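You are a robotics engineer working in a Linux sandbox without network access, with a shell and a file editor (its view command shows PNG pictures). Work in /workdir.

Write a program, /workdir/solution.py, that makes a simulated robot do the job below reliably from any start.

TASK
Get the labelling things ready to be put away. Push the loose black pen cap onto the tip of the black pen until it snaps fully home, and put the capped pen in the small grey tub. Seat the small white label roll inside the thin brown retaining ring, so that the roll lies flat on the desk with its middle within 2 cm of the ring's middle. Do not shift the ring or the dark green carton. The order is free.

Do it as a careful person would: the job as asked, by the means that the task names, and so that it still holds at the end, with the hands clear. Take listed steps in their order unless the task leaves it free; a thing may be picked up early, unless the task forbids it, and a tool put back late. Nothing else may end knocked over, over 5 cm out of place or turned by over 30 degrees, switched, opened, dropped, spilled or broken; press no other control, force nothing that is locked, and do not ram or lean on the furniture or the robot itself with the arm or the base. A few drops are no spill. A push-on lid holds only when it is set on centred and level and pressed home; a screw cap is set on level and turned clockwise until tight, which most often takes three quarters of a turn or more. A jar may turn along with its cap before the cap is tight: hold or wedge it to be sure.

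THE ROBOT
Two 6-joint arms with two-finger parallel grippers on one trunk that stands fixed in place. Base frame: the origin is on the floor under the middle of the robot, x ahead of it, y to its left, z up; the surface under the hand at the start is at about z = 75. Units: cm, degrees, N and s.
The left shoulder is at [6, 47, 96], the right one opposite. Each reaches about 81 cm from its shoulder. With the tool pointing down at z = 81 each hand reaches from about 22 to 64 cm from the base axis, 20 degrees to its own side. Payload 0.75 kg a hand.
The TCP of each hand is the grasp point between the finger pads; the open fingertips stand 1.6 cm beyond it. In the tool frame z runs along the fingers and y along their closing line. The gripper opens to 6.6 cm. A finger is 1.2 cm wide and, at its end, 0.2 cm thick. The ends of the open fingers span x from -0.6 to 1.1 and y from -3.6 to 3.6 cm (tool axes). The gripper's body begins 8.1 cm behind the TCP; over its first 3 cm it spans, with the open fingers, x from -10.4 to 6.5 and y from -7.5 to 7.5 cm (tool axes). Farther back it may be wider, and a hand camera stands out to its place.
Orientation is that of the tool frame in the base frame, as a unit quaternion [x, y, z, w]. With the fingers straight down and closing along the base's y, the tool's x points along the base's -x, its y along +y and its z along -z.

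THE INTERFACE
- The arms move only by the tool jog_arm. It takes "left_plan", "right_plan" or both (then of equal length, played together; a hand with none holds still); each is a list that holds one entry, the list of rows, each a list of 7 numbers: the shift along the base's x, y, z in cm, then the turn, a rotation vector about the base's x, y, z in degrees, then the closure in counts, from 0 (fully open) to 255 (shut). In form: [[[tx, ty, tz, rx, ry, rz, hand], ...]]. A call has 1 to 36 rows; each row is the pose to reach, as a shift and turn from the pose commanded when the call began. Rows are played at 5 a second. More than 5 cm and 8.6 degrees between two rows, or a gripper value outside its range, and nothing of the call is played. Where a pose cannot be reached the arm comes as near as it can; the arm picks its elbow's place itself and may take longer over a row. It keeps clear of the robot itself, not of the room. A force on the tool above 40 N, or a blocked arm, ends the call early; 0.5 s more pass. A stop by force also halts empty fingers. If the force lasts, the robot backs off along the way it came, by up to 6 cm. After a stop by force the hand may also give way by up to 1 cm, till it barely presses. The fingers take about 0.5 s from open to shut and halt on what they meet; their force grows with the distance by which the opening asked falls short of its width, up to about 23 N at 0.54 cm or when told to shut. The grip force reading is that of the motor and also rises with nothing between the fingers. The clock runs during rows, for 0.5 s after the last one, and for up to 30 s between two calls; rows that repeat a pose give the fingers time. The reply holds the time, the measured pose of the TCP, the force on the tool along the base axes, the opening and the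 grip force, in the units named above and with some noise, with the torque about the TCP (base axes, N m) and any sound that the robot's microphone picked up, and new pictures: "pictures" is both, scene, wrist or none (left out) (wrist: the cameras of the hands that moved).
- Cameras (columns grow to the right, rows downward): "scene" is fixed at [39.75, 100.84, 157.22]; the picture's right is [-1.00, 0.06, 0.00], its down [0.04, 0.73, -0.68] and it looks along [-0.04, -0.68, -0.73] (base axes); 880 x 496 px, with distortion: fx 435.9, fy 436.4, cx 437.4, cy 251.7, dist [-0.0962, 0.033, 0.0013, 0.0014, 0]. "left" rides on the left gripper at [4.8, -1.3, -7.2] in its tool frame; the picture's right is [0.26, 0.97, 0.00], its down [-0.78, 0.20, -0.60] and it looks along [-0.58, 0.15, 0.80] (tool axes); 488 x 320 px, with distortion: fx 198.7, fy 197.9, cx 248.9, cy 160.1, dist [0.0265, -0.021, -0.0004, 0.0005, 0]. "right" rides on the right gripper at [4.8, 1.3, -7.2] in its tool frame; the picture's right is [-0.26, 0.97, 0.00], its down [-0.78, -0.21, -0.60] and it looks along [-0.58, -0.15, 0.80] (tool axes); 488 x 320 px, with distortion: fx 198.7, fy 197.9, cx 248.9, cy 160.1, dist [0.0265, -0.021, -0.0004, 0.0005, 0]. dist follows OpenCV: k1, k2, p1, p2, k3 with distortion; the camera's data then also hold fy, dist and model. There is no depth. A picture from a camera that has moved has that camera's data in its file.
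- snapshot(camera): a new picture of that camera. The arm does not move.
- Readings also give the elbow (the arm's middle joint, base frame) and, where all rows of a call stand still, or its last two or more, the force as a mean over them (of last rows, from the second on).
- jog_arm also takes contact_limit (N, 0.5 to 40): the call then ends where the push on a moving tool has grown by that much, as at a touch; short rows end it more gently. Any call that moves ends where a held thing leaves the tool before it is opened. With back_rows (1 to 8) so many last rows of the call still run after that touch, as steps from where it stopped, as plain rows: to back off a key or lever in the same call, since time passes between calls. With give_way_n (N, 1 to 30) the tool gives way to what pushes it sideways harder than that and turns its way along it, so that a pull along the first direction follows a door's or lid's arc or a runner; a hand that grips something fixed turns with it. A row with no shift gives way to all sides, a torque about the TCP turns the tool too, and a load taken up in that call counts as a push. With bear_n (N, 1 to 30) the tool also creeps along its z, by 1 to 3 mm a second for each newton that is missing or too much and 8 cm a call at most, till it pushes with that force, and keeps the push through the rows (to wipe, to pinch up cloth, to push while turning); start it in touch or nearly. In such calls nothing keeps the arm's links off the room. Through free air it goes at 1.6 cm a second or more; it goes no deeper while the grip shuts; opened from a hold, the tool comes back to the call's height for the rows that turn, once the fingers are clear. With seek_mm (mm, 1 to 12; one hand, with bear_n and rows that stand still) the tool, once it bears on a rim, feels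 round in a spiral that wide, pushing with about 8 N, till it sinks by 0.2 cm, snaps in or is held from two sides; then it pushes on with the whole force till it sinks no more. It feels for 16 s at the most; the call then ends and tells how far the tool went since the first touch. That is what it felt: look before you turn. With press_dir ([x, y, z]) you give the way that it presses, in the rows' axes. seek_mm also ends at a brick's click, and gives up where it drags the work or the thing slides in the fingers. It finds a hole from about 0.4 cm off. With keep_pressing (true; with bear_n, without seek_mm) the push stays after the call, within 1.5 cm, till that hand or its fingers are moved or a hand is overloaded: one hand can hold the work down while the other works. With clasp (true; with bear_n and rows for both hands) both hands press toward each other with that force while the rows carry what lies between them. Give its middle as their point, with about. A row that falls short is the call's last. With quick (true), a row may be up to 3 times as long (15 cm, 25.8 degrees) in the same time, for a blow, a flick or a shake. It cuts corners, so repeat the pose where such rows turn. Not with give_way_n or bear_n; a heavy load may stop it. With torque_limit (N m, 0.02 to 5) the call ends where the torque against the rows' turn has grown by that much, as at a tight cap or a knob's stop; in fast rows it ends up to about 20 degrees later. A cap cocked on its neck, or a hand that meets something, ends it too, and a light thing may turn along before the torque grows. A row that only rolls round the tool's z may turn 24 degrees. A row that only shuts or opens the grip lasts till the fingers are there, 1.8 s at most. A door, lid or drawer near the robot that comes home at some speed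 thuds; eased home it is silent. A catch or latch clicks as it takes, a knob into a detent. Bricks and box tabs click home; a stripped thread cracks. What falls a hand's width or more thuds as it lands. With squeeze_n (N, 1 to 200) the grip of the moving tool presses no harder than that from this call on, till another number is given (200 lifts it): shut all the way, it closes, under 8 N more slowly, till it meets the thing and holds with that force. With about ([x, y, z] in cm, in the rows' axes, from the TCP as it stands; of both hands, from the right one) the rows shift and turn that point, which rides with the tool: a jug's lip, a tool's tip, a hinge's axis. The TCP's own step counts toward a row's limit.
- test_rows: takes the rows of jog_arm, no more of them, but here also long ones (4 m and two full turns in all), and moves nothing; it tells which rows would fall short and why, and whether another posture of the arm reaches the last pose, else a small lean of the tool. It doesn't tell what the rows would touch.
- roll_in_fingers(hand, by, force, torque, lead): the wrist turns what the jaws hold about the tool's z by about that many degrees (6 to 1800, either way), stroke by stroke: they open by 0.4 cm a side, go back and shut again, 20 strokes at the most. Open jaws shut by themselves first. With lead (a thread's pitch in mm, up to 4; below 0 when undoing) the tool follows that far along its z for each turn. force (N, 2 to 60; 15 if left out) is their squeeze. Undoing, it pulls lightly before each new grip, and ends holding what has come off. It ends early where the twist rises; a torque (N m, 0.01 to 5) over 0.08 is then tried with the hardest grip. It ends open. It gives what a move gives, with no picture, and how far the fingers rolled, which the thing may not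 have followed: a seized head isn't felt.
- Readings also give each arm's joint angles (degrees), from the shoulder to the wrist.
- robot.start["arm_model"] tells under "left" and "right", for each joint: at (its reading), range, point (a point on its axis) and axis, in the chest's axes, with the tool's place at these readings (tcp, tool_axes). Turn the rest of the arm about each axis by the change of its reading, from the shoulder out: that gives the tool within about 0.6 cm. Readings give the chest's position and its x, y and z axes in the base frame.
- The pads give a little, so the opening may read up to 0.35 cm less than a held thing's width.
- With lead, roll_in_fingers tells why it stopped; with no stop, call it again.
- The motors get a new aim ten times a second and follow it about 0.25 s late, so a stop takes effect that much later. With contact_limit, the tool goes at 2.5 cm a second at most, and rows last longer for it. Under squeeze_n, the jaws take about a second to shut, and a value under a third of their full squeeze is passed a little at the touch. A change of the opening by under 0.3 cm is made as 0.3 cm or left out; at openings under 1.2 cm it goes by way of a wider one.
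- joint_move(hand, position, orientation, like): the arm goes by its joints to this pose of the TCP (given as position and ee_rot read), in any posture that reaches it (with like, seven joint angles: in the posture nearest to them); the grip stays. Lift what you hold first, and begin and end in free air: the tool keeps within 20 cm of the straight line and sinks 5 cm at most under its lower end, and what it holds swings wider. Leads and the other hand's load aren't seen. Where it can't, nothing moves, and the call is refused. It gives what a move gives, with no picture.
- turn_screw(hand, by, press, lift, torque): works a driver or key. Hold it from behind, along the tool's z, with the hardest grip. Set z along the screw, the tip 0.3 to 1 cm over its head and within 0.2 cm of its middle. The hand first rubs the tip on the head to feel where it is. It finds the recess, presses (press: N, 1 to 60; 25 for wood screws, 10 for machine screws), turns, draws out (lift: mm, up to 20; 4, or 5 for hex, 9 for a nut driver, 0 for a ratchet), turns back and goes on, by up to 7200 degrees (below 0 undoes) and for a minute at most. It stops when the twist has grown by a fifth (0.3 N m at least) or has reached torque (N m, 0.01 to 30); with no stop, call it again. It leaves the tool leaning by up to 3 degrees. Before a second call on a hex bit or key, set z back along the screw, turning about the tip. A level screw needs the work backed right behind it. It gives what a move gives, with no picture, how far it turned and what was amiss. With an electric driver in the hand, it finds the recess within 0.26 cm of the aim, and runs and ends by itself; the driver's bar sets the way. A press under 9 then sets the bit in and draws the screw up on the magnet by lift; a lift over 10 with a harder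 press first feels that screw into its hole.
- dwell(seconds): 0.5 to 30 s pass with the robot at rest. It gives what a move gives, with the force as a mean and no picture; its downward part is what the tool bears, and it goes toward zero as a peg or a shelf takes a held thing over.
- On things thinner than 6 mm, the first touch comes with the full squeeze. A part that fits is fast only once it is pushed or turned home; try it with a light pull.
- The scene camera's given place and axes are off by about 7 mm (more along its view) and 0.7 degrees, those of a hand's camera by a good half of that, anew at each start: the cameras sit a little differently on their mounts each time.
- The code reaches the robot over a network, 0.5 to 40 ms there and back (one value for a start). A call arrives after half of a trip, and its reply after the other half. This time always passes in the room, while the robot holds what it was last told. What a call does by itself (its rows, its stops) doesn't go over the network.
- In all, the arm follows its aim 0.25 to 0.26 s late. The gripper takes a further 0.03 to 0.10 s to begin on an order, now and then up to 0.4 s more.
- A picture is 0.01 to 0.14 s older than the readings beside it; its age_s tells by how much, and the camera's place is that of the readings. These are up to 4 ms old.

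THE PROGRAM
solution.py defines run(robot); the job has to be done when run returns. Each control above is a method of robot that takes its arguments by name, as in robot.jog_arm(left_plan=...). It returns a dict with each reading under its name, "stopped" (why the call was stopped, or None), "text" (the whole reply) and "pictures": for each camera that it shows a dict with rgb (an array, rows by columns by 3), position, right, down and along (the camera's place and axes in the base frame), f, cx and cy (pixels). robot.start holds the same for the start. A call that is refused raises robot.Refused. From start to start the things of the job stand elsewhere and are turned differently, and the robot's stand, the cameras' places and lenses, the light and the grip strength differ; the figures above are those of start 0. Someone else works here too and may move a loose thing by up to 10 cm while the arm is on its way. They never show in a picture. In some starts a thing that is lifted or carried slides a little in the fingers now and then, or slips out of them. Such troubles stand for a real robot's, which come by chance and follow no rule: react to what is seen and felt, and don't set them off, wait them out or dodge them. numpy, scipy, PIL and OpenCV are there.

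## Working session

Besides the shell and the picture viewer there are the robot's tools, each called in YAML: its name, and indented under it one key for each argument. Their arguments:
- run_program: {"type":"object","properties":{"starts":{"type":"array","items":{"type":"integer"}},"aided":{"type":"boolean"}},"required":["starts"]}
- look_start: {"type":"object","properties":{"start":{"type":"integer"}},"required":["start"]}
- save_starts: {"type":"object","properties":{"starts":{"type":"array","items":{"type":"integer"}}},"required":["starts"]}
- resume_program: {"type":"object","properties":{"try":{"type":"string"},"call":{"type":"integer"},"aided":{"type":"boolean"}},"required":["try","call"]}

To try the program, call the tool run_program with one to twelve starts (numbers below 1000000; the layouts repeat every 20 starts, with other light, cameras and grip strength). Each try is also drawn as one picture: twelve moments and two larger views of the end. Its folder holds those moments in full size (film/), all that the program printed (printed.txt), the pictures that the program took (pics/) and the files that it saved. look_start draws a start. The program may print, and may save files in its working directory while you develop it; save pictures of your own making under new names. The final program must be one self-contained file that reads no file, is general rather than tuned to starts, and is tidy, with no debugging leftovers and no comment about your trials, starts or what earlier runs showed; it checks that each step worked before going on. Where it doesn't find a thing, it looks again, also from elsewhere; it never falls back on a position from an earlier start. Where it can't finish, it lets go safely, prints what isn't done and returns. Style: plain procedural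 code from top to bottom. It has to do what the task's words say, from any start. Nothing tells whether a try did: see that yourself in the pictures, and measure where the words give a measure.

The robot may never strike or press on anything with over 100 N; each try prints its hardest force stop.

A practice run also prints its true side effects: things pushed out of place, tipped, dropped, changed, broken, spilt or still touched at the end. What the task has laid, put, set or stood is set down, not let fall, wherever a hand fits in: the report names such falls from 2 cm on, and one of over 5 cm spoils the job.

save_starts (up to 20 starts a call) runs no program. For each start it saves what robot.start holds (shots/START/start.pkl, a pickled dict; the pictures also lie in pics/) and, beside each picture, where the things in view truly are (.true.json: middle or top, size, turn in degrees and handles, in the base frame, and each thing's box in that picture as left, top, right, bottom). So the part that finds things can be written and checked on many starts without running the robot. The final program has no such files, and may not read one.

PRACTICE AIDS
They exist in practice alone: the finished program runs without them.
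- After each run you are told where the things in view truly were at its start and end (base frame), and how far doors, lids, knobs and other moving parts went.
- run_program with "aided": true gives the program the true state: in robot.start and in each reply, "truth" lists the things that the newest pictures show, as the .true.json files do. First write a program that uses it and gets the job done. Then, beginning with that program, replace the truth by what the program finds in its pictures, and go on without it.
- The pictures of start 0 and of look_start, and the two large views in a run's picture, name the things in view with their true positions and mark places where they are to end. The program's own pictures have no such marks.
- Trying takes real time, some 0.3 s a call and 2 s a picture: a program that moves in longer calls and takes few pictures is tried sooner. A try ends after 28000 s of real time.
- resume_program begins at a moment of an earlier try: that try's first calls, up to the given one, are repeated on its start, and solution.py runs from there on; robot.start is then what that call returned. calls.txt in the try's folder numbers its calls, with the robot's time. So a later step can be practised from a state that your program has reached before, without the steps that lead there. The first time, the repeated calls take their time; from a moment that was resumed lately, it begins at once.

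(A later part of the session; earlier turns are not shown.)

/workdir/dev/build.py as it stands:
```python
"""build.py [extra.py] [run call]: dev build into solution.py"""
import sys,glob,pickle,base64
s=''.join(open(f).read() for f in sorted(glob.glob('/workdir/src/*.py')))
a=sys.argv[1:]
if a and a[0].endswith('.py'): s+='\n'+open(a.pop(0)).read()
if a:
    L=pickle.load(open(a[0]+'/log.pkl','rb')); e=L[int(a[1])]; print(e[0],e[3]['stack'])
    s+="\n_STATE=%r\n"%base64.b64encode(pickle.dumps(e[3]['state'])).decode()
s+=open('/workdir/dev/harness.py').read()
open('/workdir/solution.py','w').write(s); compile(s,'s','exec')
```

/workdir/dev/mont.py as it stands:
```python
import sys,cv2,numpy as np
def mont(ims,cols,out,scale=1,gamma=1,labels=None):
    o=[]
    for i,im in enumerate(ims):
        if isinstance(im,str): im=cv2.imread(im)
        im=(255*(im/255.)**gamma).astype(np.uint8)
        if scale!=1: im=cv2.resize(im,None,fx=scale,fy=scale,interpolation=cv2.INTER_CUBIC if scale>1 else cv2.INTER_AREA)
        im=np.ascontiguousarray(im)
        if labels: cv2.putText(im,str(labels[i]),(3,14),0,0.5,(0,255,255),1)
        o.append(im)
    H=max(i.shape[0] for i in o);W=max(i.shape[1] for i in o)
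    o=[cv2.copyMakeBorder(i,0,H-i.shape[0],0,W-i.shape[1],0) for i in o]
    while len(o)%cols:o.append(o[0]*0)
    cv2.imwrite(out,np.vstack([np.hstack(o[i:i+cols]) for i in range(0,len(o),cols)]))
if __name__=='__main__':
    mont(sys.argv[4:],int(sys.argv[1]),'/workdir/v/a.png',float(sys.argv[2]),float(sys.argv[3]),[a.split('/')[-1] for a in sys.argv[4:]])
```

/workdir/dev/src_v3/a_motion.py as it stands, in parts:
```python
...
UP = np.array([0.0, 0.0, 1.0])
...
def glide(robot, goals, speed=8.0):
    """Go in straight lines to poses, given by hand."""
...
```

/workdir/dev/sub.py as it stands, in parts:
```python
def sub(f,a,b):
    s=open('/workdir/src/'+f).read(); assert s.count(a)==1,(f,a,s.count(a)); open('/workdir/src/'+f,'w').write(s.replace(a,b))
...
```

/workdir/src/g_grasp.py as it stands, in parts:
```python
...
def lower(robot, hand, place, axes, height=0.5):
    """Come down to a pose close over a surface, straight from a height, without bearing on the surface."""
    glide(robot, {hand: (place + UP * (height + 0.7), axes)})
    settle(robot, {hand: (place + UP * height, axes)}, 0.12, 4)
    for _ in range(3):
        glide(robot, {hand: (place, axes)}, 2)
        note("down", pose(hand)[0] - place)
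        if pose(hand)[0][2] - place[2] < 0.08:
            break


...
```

View /workdir/runs/027_start112/film.png

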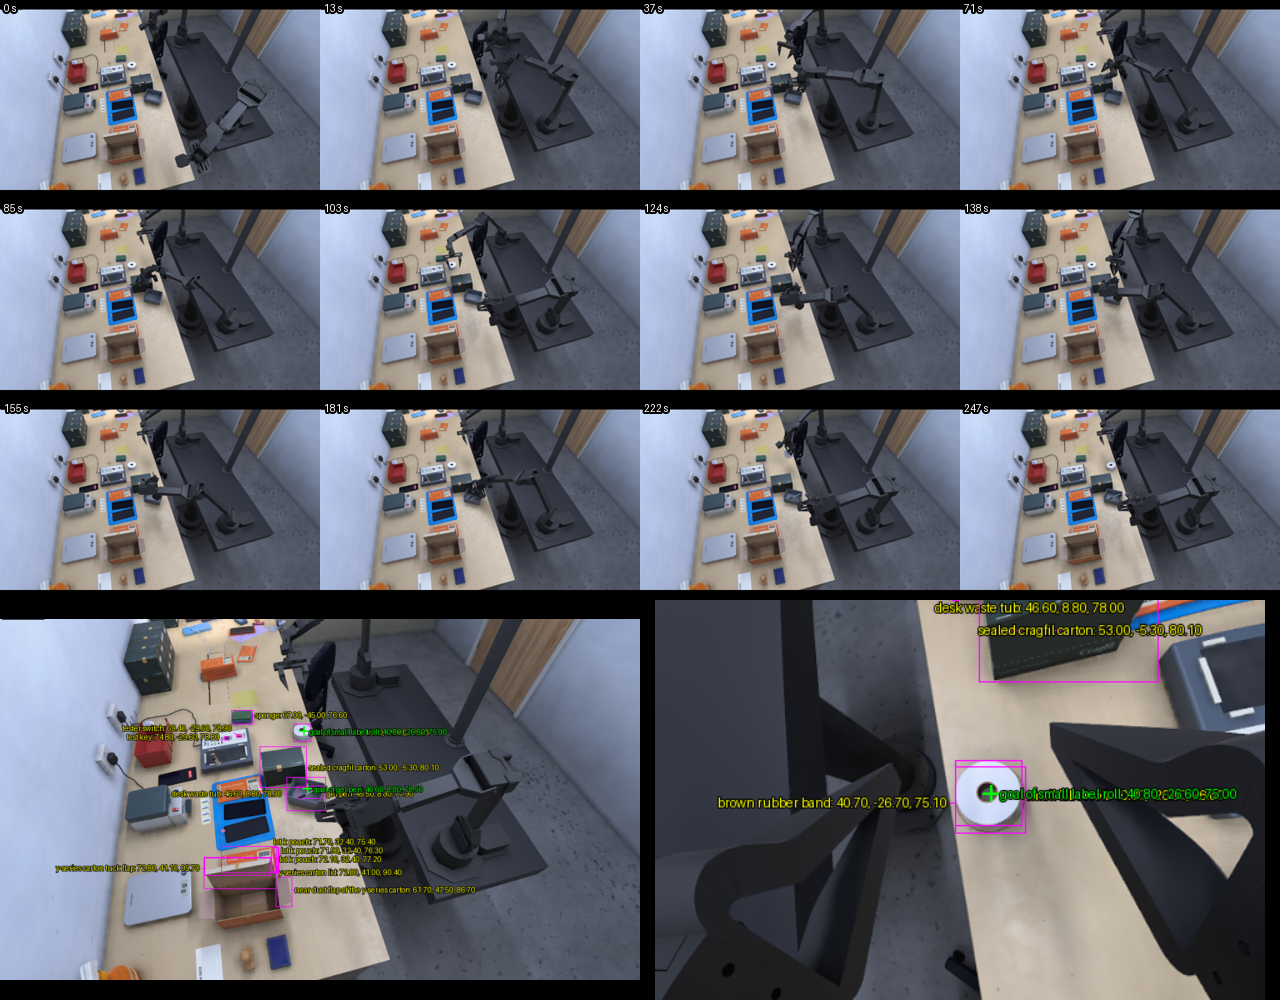

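```bash
cd /workdir/dev; cat an28.py; cat harness.py; cat ld.py; ls ../runs | tail -70 | tr '\n' ' '
```

```text
from ld import *
run=sys.argv[1]; name=NAMES[sys.argv[2]]
L=pickle.load(open(run+'/log.pkl','rb')); last=None
for i,l in enumerate(L):
    for x in l[2].get('truth') or []:
        if x['name']==name:
            k=(x['centre'],x.get('yaw'),x.get('tilt'))
            if k!=last: print(i,l[3]['stack'][-3:],k); last=k

# ---- dev harness
import pickle as _pk, time as _tm, traceback as _tb, copy as _cp, sys as _sys
_LOG=[]
def _snap(): return _cp.deepcopy(({h:{k:v for k,v in a.items() if k!="view"} for h,a in ARMS.items()},THINGS))
_NOTES=open('notes.txt','w')
def note(*a):
    print(len(_LOG)-1,*[np.round(x,2).tolist() if isinstance(x,(np.ndarray,float,np.floating)) else x for x in a],file=_NOTES,flush=True)
class _Rec:
    def __init__(s,r): s.r=r; s.start=r.start; s.Refused=r.Refused; _LOG.append(('start',{},r.start,dict(stack=[],state=_snap(),lost=set(LOST))))
    def __getattr__(s,n):
        def f(**kw):
            o=getattr(s.r,n)(**kw)
            fr=_sys._getframe(1); st=[]
            while fr and fr.f_code.co_name!='run': st.append(fr.f_code.co_name); fr=fr.f_back
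            _LOG.append((n,kw,o,dict(stack=st[::-1],state=_snap(),lost=set(LOST),cal={h:(ARMS[h]['offset'].copy(),ARMS[h]['mount'].copy()) for h in HANDS})))
            extra=[l for l in o['text'].split('\n') if not l.startswith(('time','left','right','chest','taken','stops so','stopped'))]
            if o['stopped'] or extra: note('REPLY',n,'/'.join(st[::-1]),o['stopped'],extra)
            return o
        return f
_run=run
def run(robot):
    if '_STATE' in globals():
        import base64
        a,t=_pk.loads(base64.b64decode(_STATE)); ARMS.update(a); THINGS.update(t)
    try: _run(_Rec(robot))
    except Exception: note(_tb.format_exc()); raise
    finally: _pk.dump(_LOG,open('log.pkl','wb')); note('cpu',_tm.process_time())
import pickle,sys,glob,numpy as np,cv2
np.set_printoptions(precision=2,suppress=True,linewidth=200)
def note(*a): print(*[np.round(x,2).tolist() if isinstance(x,(np.ndarray,float,np.floating)) else x for x in a])
for _f in sorted(glob.glob('/workdir/src/*.py')): exec(compile(open(_f).read(),_f,'exec'))
from mont import mont
class R0: pass
def load_run(path,cal=True):
    L=pickle.load(open(path+'/log.pkl','rb')); r=R0(); r.start=L[0][2]; set_up(r)
    if cal:
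        for h in HANDS: ARMS[h]['offset'],ARMS[h]['mount']=L[-1][3]['cal'][h]
    V=[]
    for i,(n,kw,o,ex) in enumerate(L):
        if 'left_ee_rot' in o: take_readings(o)
        if n=='snapshot' and kw['camera'] in HANDS:
            v=view_of(o,kw['camera']); v['call']=i; v['stack']=ex['stack']; v['truth']=o.get('truth'); V.append(v)
    return L,V
NAMES={'carton':'sealed cragfil carton','tub':'desk waste tub','roll':'small label roll','ring':'brown rubber band','pen':'gel pen','cap':'pen cap'}
def truth(L,upto=None):
    T={}
    for l in L[:upto]:
        for x in l[2].get('truth') or []: T[x['name']]=x
    out={}
    for k,n in NAMES.items():
        if n in T: out[k]=np.array(T[n]['centre'])+[0,0,{'carton':5.15,'tub':3,'roll':1.8}.get(k,0)],T[n].get('yaw',0),T[n].get('tilt',0)
    return out
002_start8 003_start5 003_start8 004_start8 005_start11 005_start17 006_start8 007_start8 008_start0 008_start10 008_start14 008_start18 008_start5 009_start5 010_start5 011_start5 012_start5 013_start5 014_start5 015_start5 016_start5 017_start5 018_start0 018_start10 018_start11 018_start14 018_start18 018_start8 019_start10 020_start10 021_start1 021_start10 021_start11 021_start2 021_start3 021_start4 022_start10 022_start11 022_start12 022_start6 022_start7 022_start9 023_start10 023_start11 023_start13 023_start15 023_start16 023_start9 024_start16 024_start17 024_start19 024_start6 025_start1 025_start2 025_start3 025_start4 025_start5 025_start8 026_start25 026_start27 026_start32 026_start34 026_start35 026_start39 027_start100 027_start112 
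```

```bash
cd /workdir/dev; for r in 026_start32 022_start12 023_start10 022_start10 021_start10; do echo == $r; python3 an28.py ../runs/$r carton; grep -E "grasp|down|gap|seen" ../runs/$r/notes.txt | head -8; done
```

```text
== 026_start32
0 [] ([53.0, -5.0, 80.1], -90.0, 0)
41 ['take', 'set_gap', 'play'] ([53.1, -5.4, 80.1], -92.0, 0)
28 grasp 0 45 -5 True 0.4
34 seen pen [57.05, -0.56, 85.74] 0.33
34 grasp 0 45 -5 True 0.32
39 down [-0.04, -0.11, -0.22]
41 gap pen 0.86
53 grasp 0 40 0 True 0.32
59 seen pen [42.01, 30.78, 75.36] -88.1
59 grasp 0 40 0 True 0.32
== 022_start12
28 grasp 0 45 -5 True 0.24
34 seen pen [56.86, -0.76, 85.72] -0.19
34 grasp 0 45 -5 True 0.32
40 down [0.0, 0.08, -0.15]
42 gap pen 0.84
46 grasp 0 45 0 True 0.4
52 seen cap [52.65, -8.28, 85.74] 90.11
52 grasp 0 45 0 True 0.4
== 023_start10
0 [] ([53.0, -5.0, 80.1], -90.0, 0)
58 ['take', 'set_gap', 'play'] ([53.1, -4.9, 80.1], -90.0, 0)
28 grasp 0 45 -10 True 0.24
34 seen pen [57.73, -0.94, 85.25] 0.16
34 grasp 0 45 -10 True 0.16
39 down [0.01, -0.07, -0.09]
41 gap pen 0.86
45 grasp 0 45 0 True 0.4
51 seen cap [53.69, -8.38, 85.49] 90.51
51 grasp 0 45 0 True 0.4
== 022_start10
28 grasp 0 45 -10 True 0.32
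34 seen pen [57.94, -0.66, 85.65] 0.09
34 grasp 0 45 -10 True 0.16
40 down [0.1, 0.15, -0.19]
42 gap pen 0.86
46 grasp 0 45 0 True 0.4
52 seen cap [53.92, -8.55, 85.67] 90.24
52 grasp 0 45 0 True 0.4
== 021_start10
0 [] ([53.0, -5.0, 80.1], -90.0, 0)
28 grasp 0 45 -15 True 0.16
34 seen pen [57.78, -0.81, 85.58] 0.08
62 seen roll [58.98, -19.55, 78.42] 0.01
68 down [0.08, -0.14, 0.06]
70 gap roll 2.82
483 down [-0.06, -0.09, 0.08]Traceback (most recent call last):
  File "/workdir/dev/an28.py", line 3, in <module>
    L=pickle.load(open(run+'/log.pkl','rb')); last=None
                  ~~~~^^^^^^^^^^^^^^^^^^^^^
FileNotFoundError: [Errno 2] No such file or directory: '../runs/022_start12/log.pkl'
Traceback (most recent call last):
  File "/workdir/dev/an28.py", line 3, in <module>
    L=pickle.load(open(run+'/log.pkl','rb')); last=None
                  ~~~~^^^^^^^^^^^^^^^^^^^^^
FileNotFoundError: [Errno 2] No such file or directory: '../runs/022_start10/log.pkl'
```

```bash
cd /workdir/runs; for d in 02[2-6]_*; do awk -v d=$d '/ grasp /{g=$3" "$4" "$5" "$6" "$7} / down /{s=s" "$3$4$5} / gap /{print d, $3, "grasp", g, s; s=""; g=""} / tub \[/{s=""} / seated /{print d, "seat", s; s=""}' $d/notes.txt; done | sort -k2,2 -s | cut -c1-150
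```

```text
022_start10 cap grasp 0 45 0 True 0.4  [-0.02,0.07,0.05]
022_start11 cap grasp 0 45 0 True 0.4  [-0.02,-0.05,-0.04]
022_start12 cap grasp 0 45 0 True 0.4  [-0.01,-0.02,-0.06]
022_start6 cap grasp 0 45 0 True 0.4  [-0.12,0.02,-0.11]
022_start7 cap grasp 0 45 0 True 0.4  [-0.08,0.06,0.1] [-0.03,-0.08,-0.05]
022_start7 cap grasp 0 45 0 True 0.4  [0.05,0.02,0.17] [-0.07,0.06,0.03]
022_start9 cap grasp 0 45 0 True 0.4  [-0.04,-0.13,-0.0]
022_start9 cap grasp 0 45 0 True 0.4  [-0.04,-0.03,-0.05]
023_start10 cap grasp 0 45 0 True 0.4  [-0.03,-0.04,0.03]
023_start11 cap grasp 0 45 0 True 0.4  [0.02,0.06,0.06]
023_start13 cap grasp 0 45 0 True 0.4  [0.01,0.03,-0.04]
023_start15 cap grasp 0 45 0 True 0.4  [0.05,0.0,0.03]
023_start9 cap grasp 0 45 0 True 0.4  [-0.1,-0.04,0.01]
024_start16 cap grasp 0 45 0 True 0.4  [-0.04,-0.01,-0.05]
024_start17 cap grasp 0 45 0 True 0.4  [0.1,-0.08,-0.07]
024_start19 cap grasp 0 45 0 True 0.4  [0.12,0.09,0.26] [0.04,0.02,0.05]
024_start6 cap grasp 0 45 0 True 0.4  [0.02,0.03,-0.08]
025_start1 cap grasp 0 45 0 True 0.4  [0.0,-0.01,-0.07]
025_start2 cap grasp 0 45 0 True 0.4  [0.03,0.0,0.02]
025_start3 cap grasp 0 45 0 True 0.4  [-0.03,-0.1,-0.07]
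025_start3 cap grasp 0 45 0 True 0.4  [0.01,0.03,0.06]
025_start3 cap grasp 0 45 0 True 0.4  [-0.15,0.12,-0.01]
025_start4 cap grasp 0 45 0 True 0.4  [0.08,-0.04,0.08]
025_start4 cap grasp 0 45 0 True 0.4  [0.02,0.01,-0.05]
025_start5 cap grasp 0 45 0 True 0.4  [-0.09,-0.09,-0.0]
025_start8 cap grasp 0 45 0 True 0.4  [-0.11,0.01,0.05]
026_start25 cap grasp 0 45 0 True 0.4  [0.01,0.07,0.03]
026_start27 cap grasp 0 45 0 True 0.4  [-0.16,0.12,-0.1]
026_start32 cap grasp 0 45 0 True 0.4  [0.05,-0.03,0.02]
026_start34 cap grasp 0 45 0 True 0.4  [-0.09,0.01,0.08]
026_start35 cap grasp 0 45 0 True 0.4  [0.04,-0.07,-0.04]
026_start39 cap grasp 0 45 0 True 0.4  [0.11,-0.02,0.08] [0.01,-0.11,-0.01]
022_start10 pen grasp 0 45 -10 True 0.16  [0.1,0.15,-0.19]
022_start11 pen grasp 0 45 0 True 0.4  [-0.0,0.01,0.03]
022_start12 pen grasp 0 45 -5 True 0.32  [0.0,0.08,-0.15]
022_start6 pen grasp 0 45 0 True 0.4  [-0.09,0.02,0.37] [-0.12,0.23,-0.0]
022_start7 pen grasp 0 45 0 True 0.4  [0.11,-0.06,0.01]
022_start7 pen grasp 0 45 0 True 0.4  [-0.11,-0.02,0.06] [0.16,-0.08,0.11] [0.15,0.05,0.07] [0.01,-0.15,0.0]
022_start9 pen grasp 0 45 0 True 0.32  [-0.06,-0.06,-0.02]
022_start9 pen grasp 0 45 0 True 0.32  [0.05,0.03,0.04] [0.0,-0.02,0.12] [-0.02,-0.01,-0.08] [-0.04,0.11,0.02]
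023_start10 pen grasp 0 45 -10 True 0.16  [0.01,-0.07,-0.09]
023_start11 pen grasp 0 45 0 True 0.4  [0.02,-0.01,0.09] [0.07,0.04,0.04]
023_start13 pen grasp 0 45 0 True 0.4  [-0.01,-0.1,0.06]
023_start15 pen grasp 0 45 0 True 0.4  [0.14,0.01,0.52] [-0.01,-0.01,0.0]
023_start9 pen grasp 0 45 0 True 0.32  [-0.04,0.05,0.0]
024_start16 pen grasp 0 45 0 True 0.4  [0.15,-0.1,0.15] [-0.07,0.2,0.08]
024_start17 pen grasp 0 45 0 True 0.4  [-0.03,-0.1,-0.08]
024_start19 pen grasp 0 45 0 True 0.4  [-0.01,-0.04,0.07]
024_start6 pen grasp 0 45 0 True 0.4  [-0.1,-0.05,-0.02]
025_start1 pen grasp 0 45 0 True 0.4  [0.1,-0.04,-0.06]
025_start1 pen grasp 0 45 0 True 0.4  [-0.07,0.0,-0.05]
025_start2 pen grasp 0 45 0 True 0.4  [0.02,-0.07,0.04]
025_start2 pen grasp 0 40 0 True 0.4  [0.08,-0.07,0.15] [0.03,-0.01,-0.03]
025_start3 pen grasp 0 45 0 True 0.32  [0.02,-0.05,-0.0]
025_start4 pen grasp 0 45 0 True 0.4  [0.03,-0.03,0.08]
025_start5 pen grasp 0 45 0 True 0.4  [0.0,0.03,0.03]
025_start5 pen grasp 180 30 -10 True 0.24  [0.04,-0.03,0.22] [0.04,-0.04,0.22] [0.04,-0.05,0.21]
025_start8 pen grasp 0 45 0 True 0.4  [0.05,-0.17,0.1] [0.01,-0.15,-0.01]
025_start8 pen grasp 0 0 0 True 0.4  [0.04,0.03,0.1] [0.04,0.04,0.1] [0.08,0.06,0.11]
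026_start25 pen grasp 0 45 0 True 0.4  [0.05,-0.03,0.24] [-0.07,-0.02,-0.03]
026_start25 pen grasp 0 0 -10 True 0.16  [-0.01,0.04,0.14] [0.01,0.03,0.14] [0.02,0.01,0.14]
026_start27 pen grasp 0 45 0 True 0.4  [-0.04,-0.05,-0.07]
026_start32 pen grasp 0 45 -5 True 0.32  [-0.04,-0.11,-0.22]
026_start32 pen grasp 0 40 0 True 0.32  [-0.03,0.02,-0.04]
026_start34 pen grasp 0 45 0 True 0.4  [0.05,0.06,0.28] [0.04,0.07,0.01]
026_start34 pen grasp 0 0 -15 True 0.16  [-0.01,-0.02,0.34] [0.05,-0.1,0.36] [0.08,-0.12,0.33]
026_start35 pen grasp 0 45 0 True 0.4  [0.0,0.03,0.16] [-0.02,0.04,0.01]
026_start35 pen grasp 0 0 0 True 0.32  [0.01,-0.06,0.0]
026_start39 pen grasp 0 45 0 True 0.4  [-0.02,0.16,-0.08]
026_start39 pen grasp 0 30 5 True 0.32  [-0.0,0.02,0.12] [0.08,-0.04,0.12] [0.16,-0.15,0.1]
022_start12 roll grasp   [-0.08,-0.05,-0.18]
022_start7 roll grasp   [0.07,-0.01,0.0]
022_start9 roll grasp   [0.06,-0.01,-0.09]
023_start10 roll grasp   [-0.25,-0.13,-0.1]
023_start11 roll grasp   [0.08,0.02,0.06]
023_start11 roll grasp   [0.11,-0.04,0.04]
023_start13 roll grasp   [-0.04,-0.01,0.05]
023_start15 roll grasp   [-0.05,-0.05,-0.1]
023_start9 roll grasp   [0.04,-0.01,0.03]
024_start16 roll grasp   [0.08,-0.2,0.11] [-0.11,-0.05,-0.03]
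024_start16 roll grasp   [0.02,-0.06,-0.09]
024_start17 roll grasp   [-0.32,-0.08,-0.24]
024_start19 roll grasp   [0.1,-0.08,0.04]
024_start6 roll grasp   [0.11,0.08,0.08] [0.04,0.2,0.04]
024_start6 roll grasp   [0.11,0.09,-0.01]
025_start1 roll grasp   [-0.4,0.01,-0.08]
025_start1 roll grasp   [0.03,0.12,0.14] [0.06,0.05,0.01]
025_start1 roll grasp   [-0.21,-0.01,-0.25]
025_start2 roll grasp   [0.14,0.09,-0.05]
025_start3 roll grasp   [0.12,0.06,0.03]
025_start4 roll grasp   [-0.11,0.05,-0.16]
025_start8 roll grasp   [0.09,0.02,-0.03]
026_start25 roll grasp   [-0.02,-0.14,-0.14]
026_start25 roll grasp   [-0.16,-0.18,-0.17]
026_start27 roll grasp   [-0.14,0.01,-0.19]
026_start32 roll grasp   [0.02,-0.07,-0.07]
026_start34 roll grasp   [-0.15,-0.01,-0.13]
026_start35 roll grasp   [0.09,0.1,-0.02]
026_start39 roll grasp   [-0.02,-0.02,-0.16]
022_start12 seat  [-0.02,0.06,-0.04]
022_start7 seat  [0.03,0.09,0.18] [-0.11,0.03,0.0]
023_start10 seat  [0.02,0.11,0.31] [0.04,0.11,0.3] [0.04,0.12,0.3]
023_start11 seat  [0.02,-0.04,0.15] [0.11,-0.05,0.09] [0.16,0.02,0.13]
023_start11 seat  [0.11,0.01,0.09] [0.13,0.01,0.07]
023_start13 seat  [-0.08,0.0,0.06]
023_start15 seat  [0.03,0.04,0.01]
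023_start9 seat  [0.06,0.05,0.05]
024_start16 seat  [-0.03,-0.01,0.02]
024_start17 seat  [-0.07,-0.13,-0.04]
024_start19 seat  [-0.02,-0.15,0.1] [0.03,-0.1,0.1] [0.11,-0.02,0.08]
024_start6 seat  [-0.06,0.02,-0.09]
025_start1 seat  [0.01,0.02,0.07]
025_start2 seat  [0.13,0.1,0.16] [0.15,0.09,0.16] [0.11,0.11,0.15]
025_start3 seat  [-0.17,-0.15,0.05]
025_start4 seat  [0.04,-0.04,-0.02]
025_start8 seat  [0.11,0.02,0.12] [0.13,0.07,0.09] [0.12,0.07,0.04]
026_start25 seat  [0.05,-0.08,-0.08]
026_start27 seat  [0.05,0.05,0.12] [0.04,0.03,0.09] [0.02,0.02,0.06]
026_start32 seat  [0.04,-0.04,-0.03]
026_start34 seat  [-0.07,-0.09,0.05]
026_start35 seat  [0.1,0.06,0.02]
026_start39 seat  [0.13,0.05,0.15] [0.13,0.05,0.14] [0.11,0.03,0.14]
```

```bash
cd /workdir/runs; grep -H -E "slipped|leaves|left the" 01[89]_*/notes.txt 02[0-6]_*/notes.txt | cut -c1-260; cat ../dev/t8.py
```

```text
019_start10/notes.txt:4 REPLY jog_arm settle/glide/follow/play stopped in row 3 (left hand): the held thing left the tool; the commanded pose is now the measured one []
019_start10/notes.txt:    raise Trouble(f"the {lose(hand)} slipped out of the fingers")
019_start10/notes.txt:<run_path>.Trouble: the pen slipped out of the fingers
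022_start9/notes.txt:243 REPLY jog_arm attempt/seat_roll/<genexpr>/take/rise/glide/follow/play stopped in row 5 (right hand): the held thing left the tool; the commanded pose is now the measured one []
022_start9/notes.txt:243 TROUBLE seat_roll the roll slipped out of the fingers
024_start16/notes.txt:134 REPLY jog_arm attempt/seat_roll/<genexpr>/take/rise/glide/follow/play stopped in row 6 (right hand): the held thing left the tool; the commanded pose is now the measured one []
024_start16/notes.txt:134 TROUBLE seat_roll the roll slipped out of the fingers
024_start6/notes.txt:135 REPLY jog_arm attempt/seat_roll/<genexpr>/take/rise/glide/follow/play stopped in row 6 (right hand): the held thing left the tool; the commanded pose is now the measured one []
024_start6/notes.txt:135 TROUBLE seat_roll the roll slipped out of the fingers
025_start1/notes.txt:45 TROUBLE cap_pen the pen slipped out of the fingers
025_start1/notes.txt:167 REPLY jog_arm attempt/seat_roll/approach/g/travel/swing/follow/play stopped in row 9 (right hand): the held thing left the tool; the commanded pose is now the measured one []
025_start1/notes.txt:167 TROUBLE seat_roll the roll slipped out of the fingers
025_start1/notes.txt:191 REPLY jog_arm attempt/seat_roll/<genexpr>/take/g/rise/glide/follow/play stopped in row 6 (right hand): the held thing left the tool; the commanded pose is now the measured one []
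025_start1/notes.txt:191 TROUBLE seat_roll the roll slipped out of the fingers
025_start2/notes.txt:46 TROUBLE cap_pen the pen slipped out of the fingers
025_start3/notes.txt:61 TROUBLE cap_pen the cap slipped out of the fingers
025_start3/notes.txt:82 REPLY jog_arm attempt/cap_pen/fetch/take/g/rise/glide/follow/play stopped in row 4 (right hand): the held thing left the tool; the commanded pose is now the measured one []
025_start3/notes.txt:82 TROUBLE cap_pen the cap slipped out of the fingers
025_start4/notes.txt:62 TROUBLE cap_pen the cap slipped out of the fingers
025_start5/notes.txt:99 TROUBLE stow_pen the pen slipped out of the fingers
025_start8/notes.txt:116 TROUBLE stow_pen the pen slipped out of the fingers
026_start25/notes.txt:98 TROUBLE stow_pen the pen slipped out of the fingers
026_start25/notes.txt:165 REPLY jog_arm attempt/seat_roll/approach/g/travel/swing/follow/play stopped in row 7 (right hand): the held thing left the tool; the commanded pose is now the measured one []
026_start25/notes.txt:165 TROUBLE seat_roll the roll slipped out of the fingers
026_start27/notes.txt:64 TROUBLE cap_pen the pen slipped out of the fingers
026_start27/notes.txt:65 REPLY jog_arm attempt/cap_pen/fetch/take/g/park/g/travel/swing/follow/play stopped in row 11 (right hand): the held thing left the tool; the commanded pose is now the measured one ['heard: thud, thud, thud']
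026_start27/notes.txt:65 TROUBLE cap_pen the cap slipped out of the fingers
026_start32/notes.txt:46 TROUBLE cap_pen the pen slipped out of the fingers
026_start34/notes.txt:114 TROUBLE stow_pen the pen slipped out of the fingers
026_start35/notes.txt:106 TROUBLE stow_pen the pen slipped out of the fingers
026_start39/notes.txt:105 TROUBLE stow_pen the pen slipped out of the fingers
_TUBS={0: [41.5, 23.1], 1: [43.7, 25.6], 2: [45.6, 15.8], 3: [35.9, 25.4], 4: [34.9, 22.5], 5: [40.2, 20.3], 6: [48.3, 18.4], 7: [38.8, 30.8], 8: [45.8, 17.4], 9: [35.9, 14.5], 10: [46.5, 18.0], 11: [46.2, 17.3], 12: [46.6, 8.9], 13: [41.2, 29.4], 14: [36.0, 16.8], 15: [42.0, 9.3], 16: [43.1, 15.9], 17: [45.8, 34.6], 18: [43.2, 36.5], 19: [46.0, 36.9]}

def _layout(robot):
    c=[x for x in robot.start["truth"] if x["name"]=="desk waste tub"][0]["centre"]
    return min(_TUBS,key=lambda s:abs(_TUBS[s][0]-c[0])+abs(_TUBS[s][1]-c[1]))
_DROPS={1:("rise","left",False),2:("park","left",False),3:("rise","right",False),4:("travel","right",False),5:("leave_cap","left",True),8:("look_round","left",True),
        7:("travel","left",False),12:("park","left",False),13:("travel","right",False),14:("leave_cap","left",True),15:("look_round","left",True),17:("rise","right",False),18:("rise","left",False),19:("leave_cap","left",True)}
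_DONE=[]
def _wrap(fname):
    f=globals()[fname]
    def g(robot,*a,**k):
        out=f(robot,*a,**k)
        where,hand,capped=_DROPS.get(_layout(robot),(None,0,0))
        if where==fname and not _DONE and (holds(hand,"pen") or holds(hand,"cap")) and snapped()==capped and (not a or a[0]==hand) and (fname!="travel" or ARMS["right"]["held"]):
            _DONE.append(1); note("TROUBLE injected drop",fname,hand,held_pose(hand)[0])
            robot.jog_arm(**{hand+"_plan":[[[0,0,0,0,0,0,170]]*3]})
            play(robot,{hand:[ARMS[hand]["aim"]]*5})
        return out
    globals()[fname]=g
for _n in ("rise","park","travel","leave_cap","look_round"): _wrap(_n)
```

```bash
cd /workdir/dev; cp -r ../src src_v4; cat sub.py; python3 - <<'E'
from sub import *
sub('g_grasp.py','''    for _ in range(3):
        glide(robot, {hand: (place, axes)}, 2)
''','''    for over in (0.25, 0, 0, 0):
        glide(robot, {hand: (place + UP * over, axes)}, 2)
''')
E
sed -n '/^def lower/,/^def rise/p' ../src/g_grasp.py; python3 build.py; df -h /workdir | tail -1; du -sh ../runs
```

```text
def sub(f,a,b):
    s=open('/workdir/src/'+f).read(); assert s.count(a)==1,(f,a,s.count(a)); open('/workdir/src/'+f,'w').write(s.replace(a,b))
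def subfn(f,name,b):
    import re
    s=open('/workdir/src/'+f).read(); m=re.search(r'^def %s\(.*?(?=\n\n\n|\Z)'%name,s,re.S|re.M); assert m,name
    open('/workdir/src/'+f,'w').write(s[:m.start()]+b.strip('\n')+('\n' if m.end()==len(s) else '')+s[m.end():])
def lower(robot, hand, place, axes, height=0.5):
    """Come down to a pose close over a surface, straight from a height, without bearing on the surface."""
    glide(robot, {hand: (place + UP * (height + 0.7), axes)})
    settle(robot, {hand: (place + UP * height, axes)}, 0.12, 4)
    for over in (0.25, 0, 0, 0):
        glide(robot, {hand: (place + UP * over, axes)}, 2)
        note("down", pose(hand)[0] - place)
        if pose(hand)[0][2] - place[2] < 0.08:
            break


def rise(robot, hand, height):
/dev/vda        252G  4.0G   78G   5% /
2.3G	../runs
```

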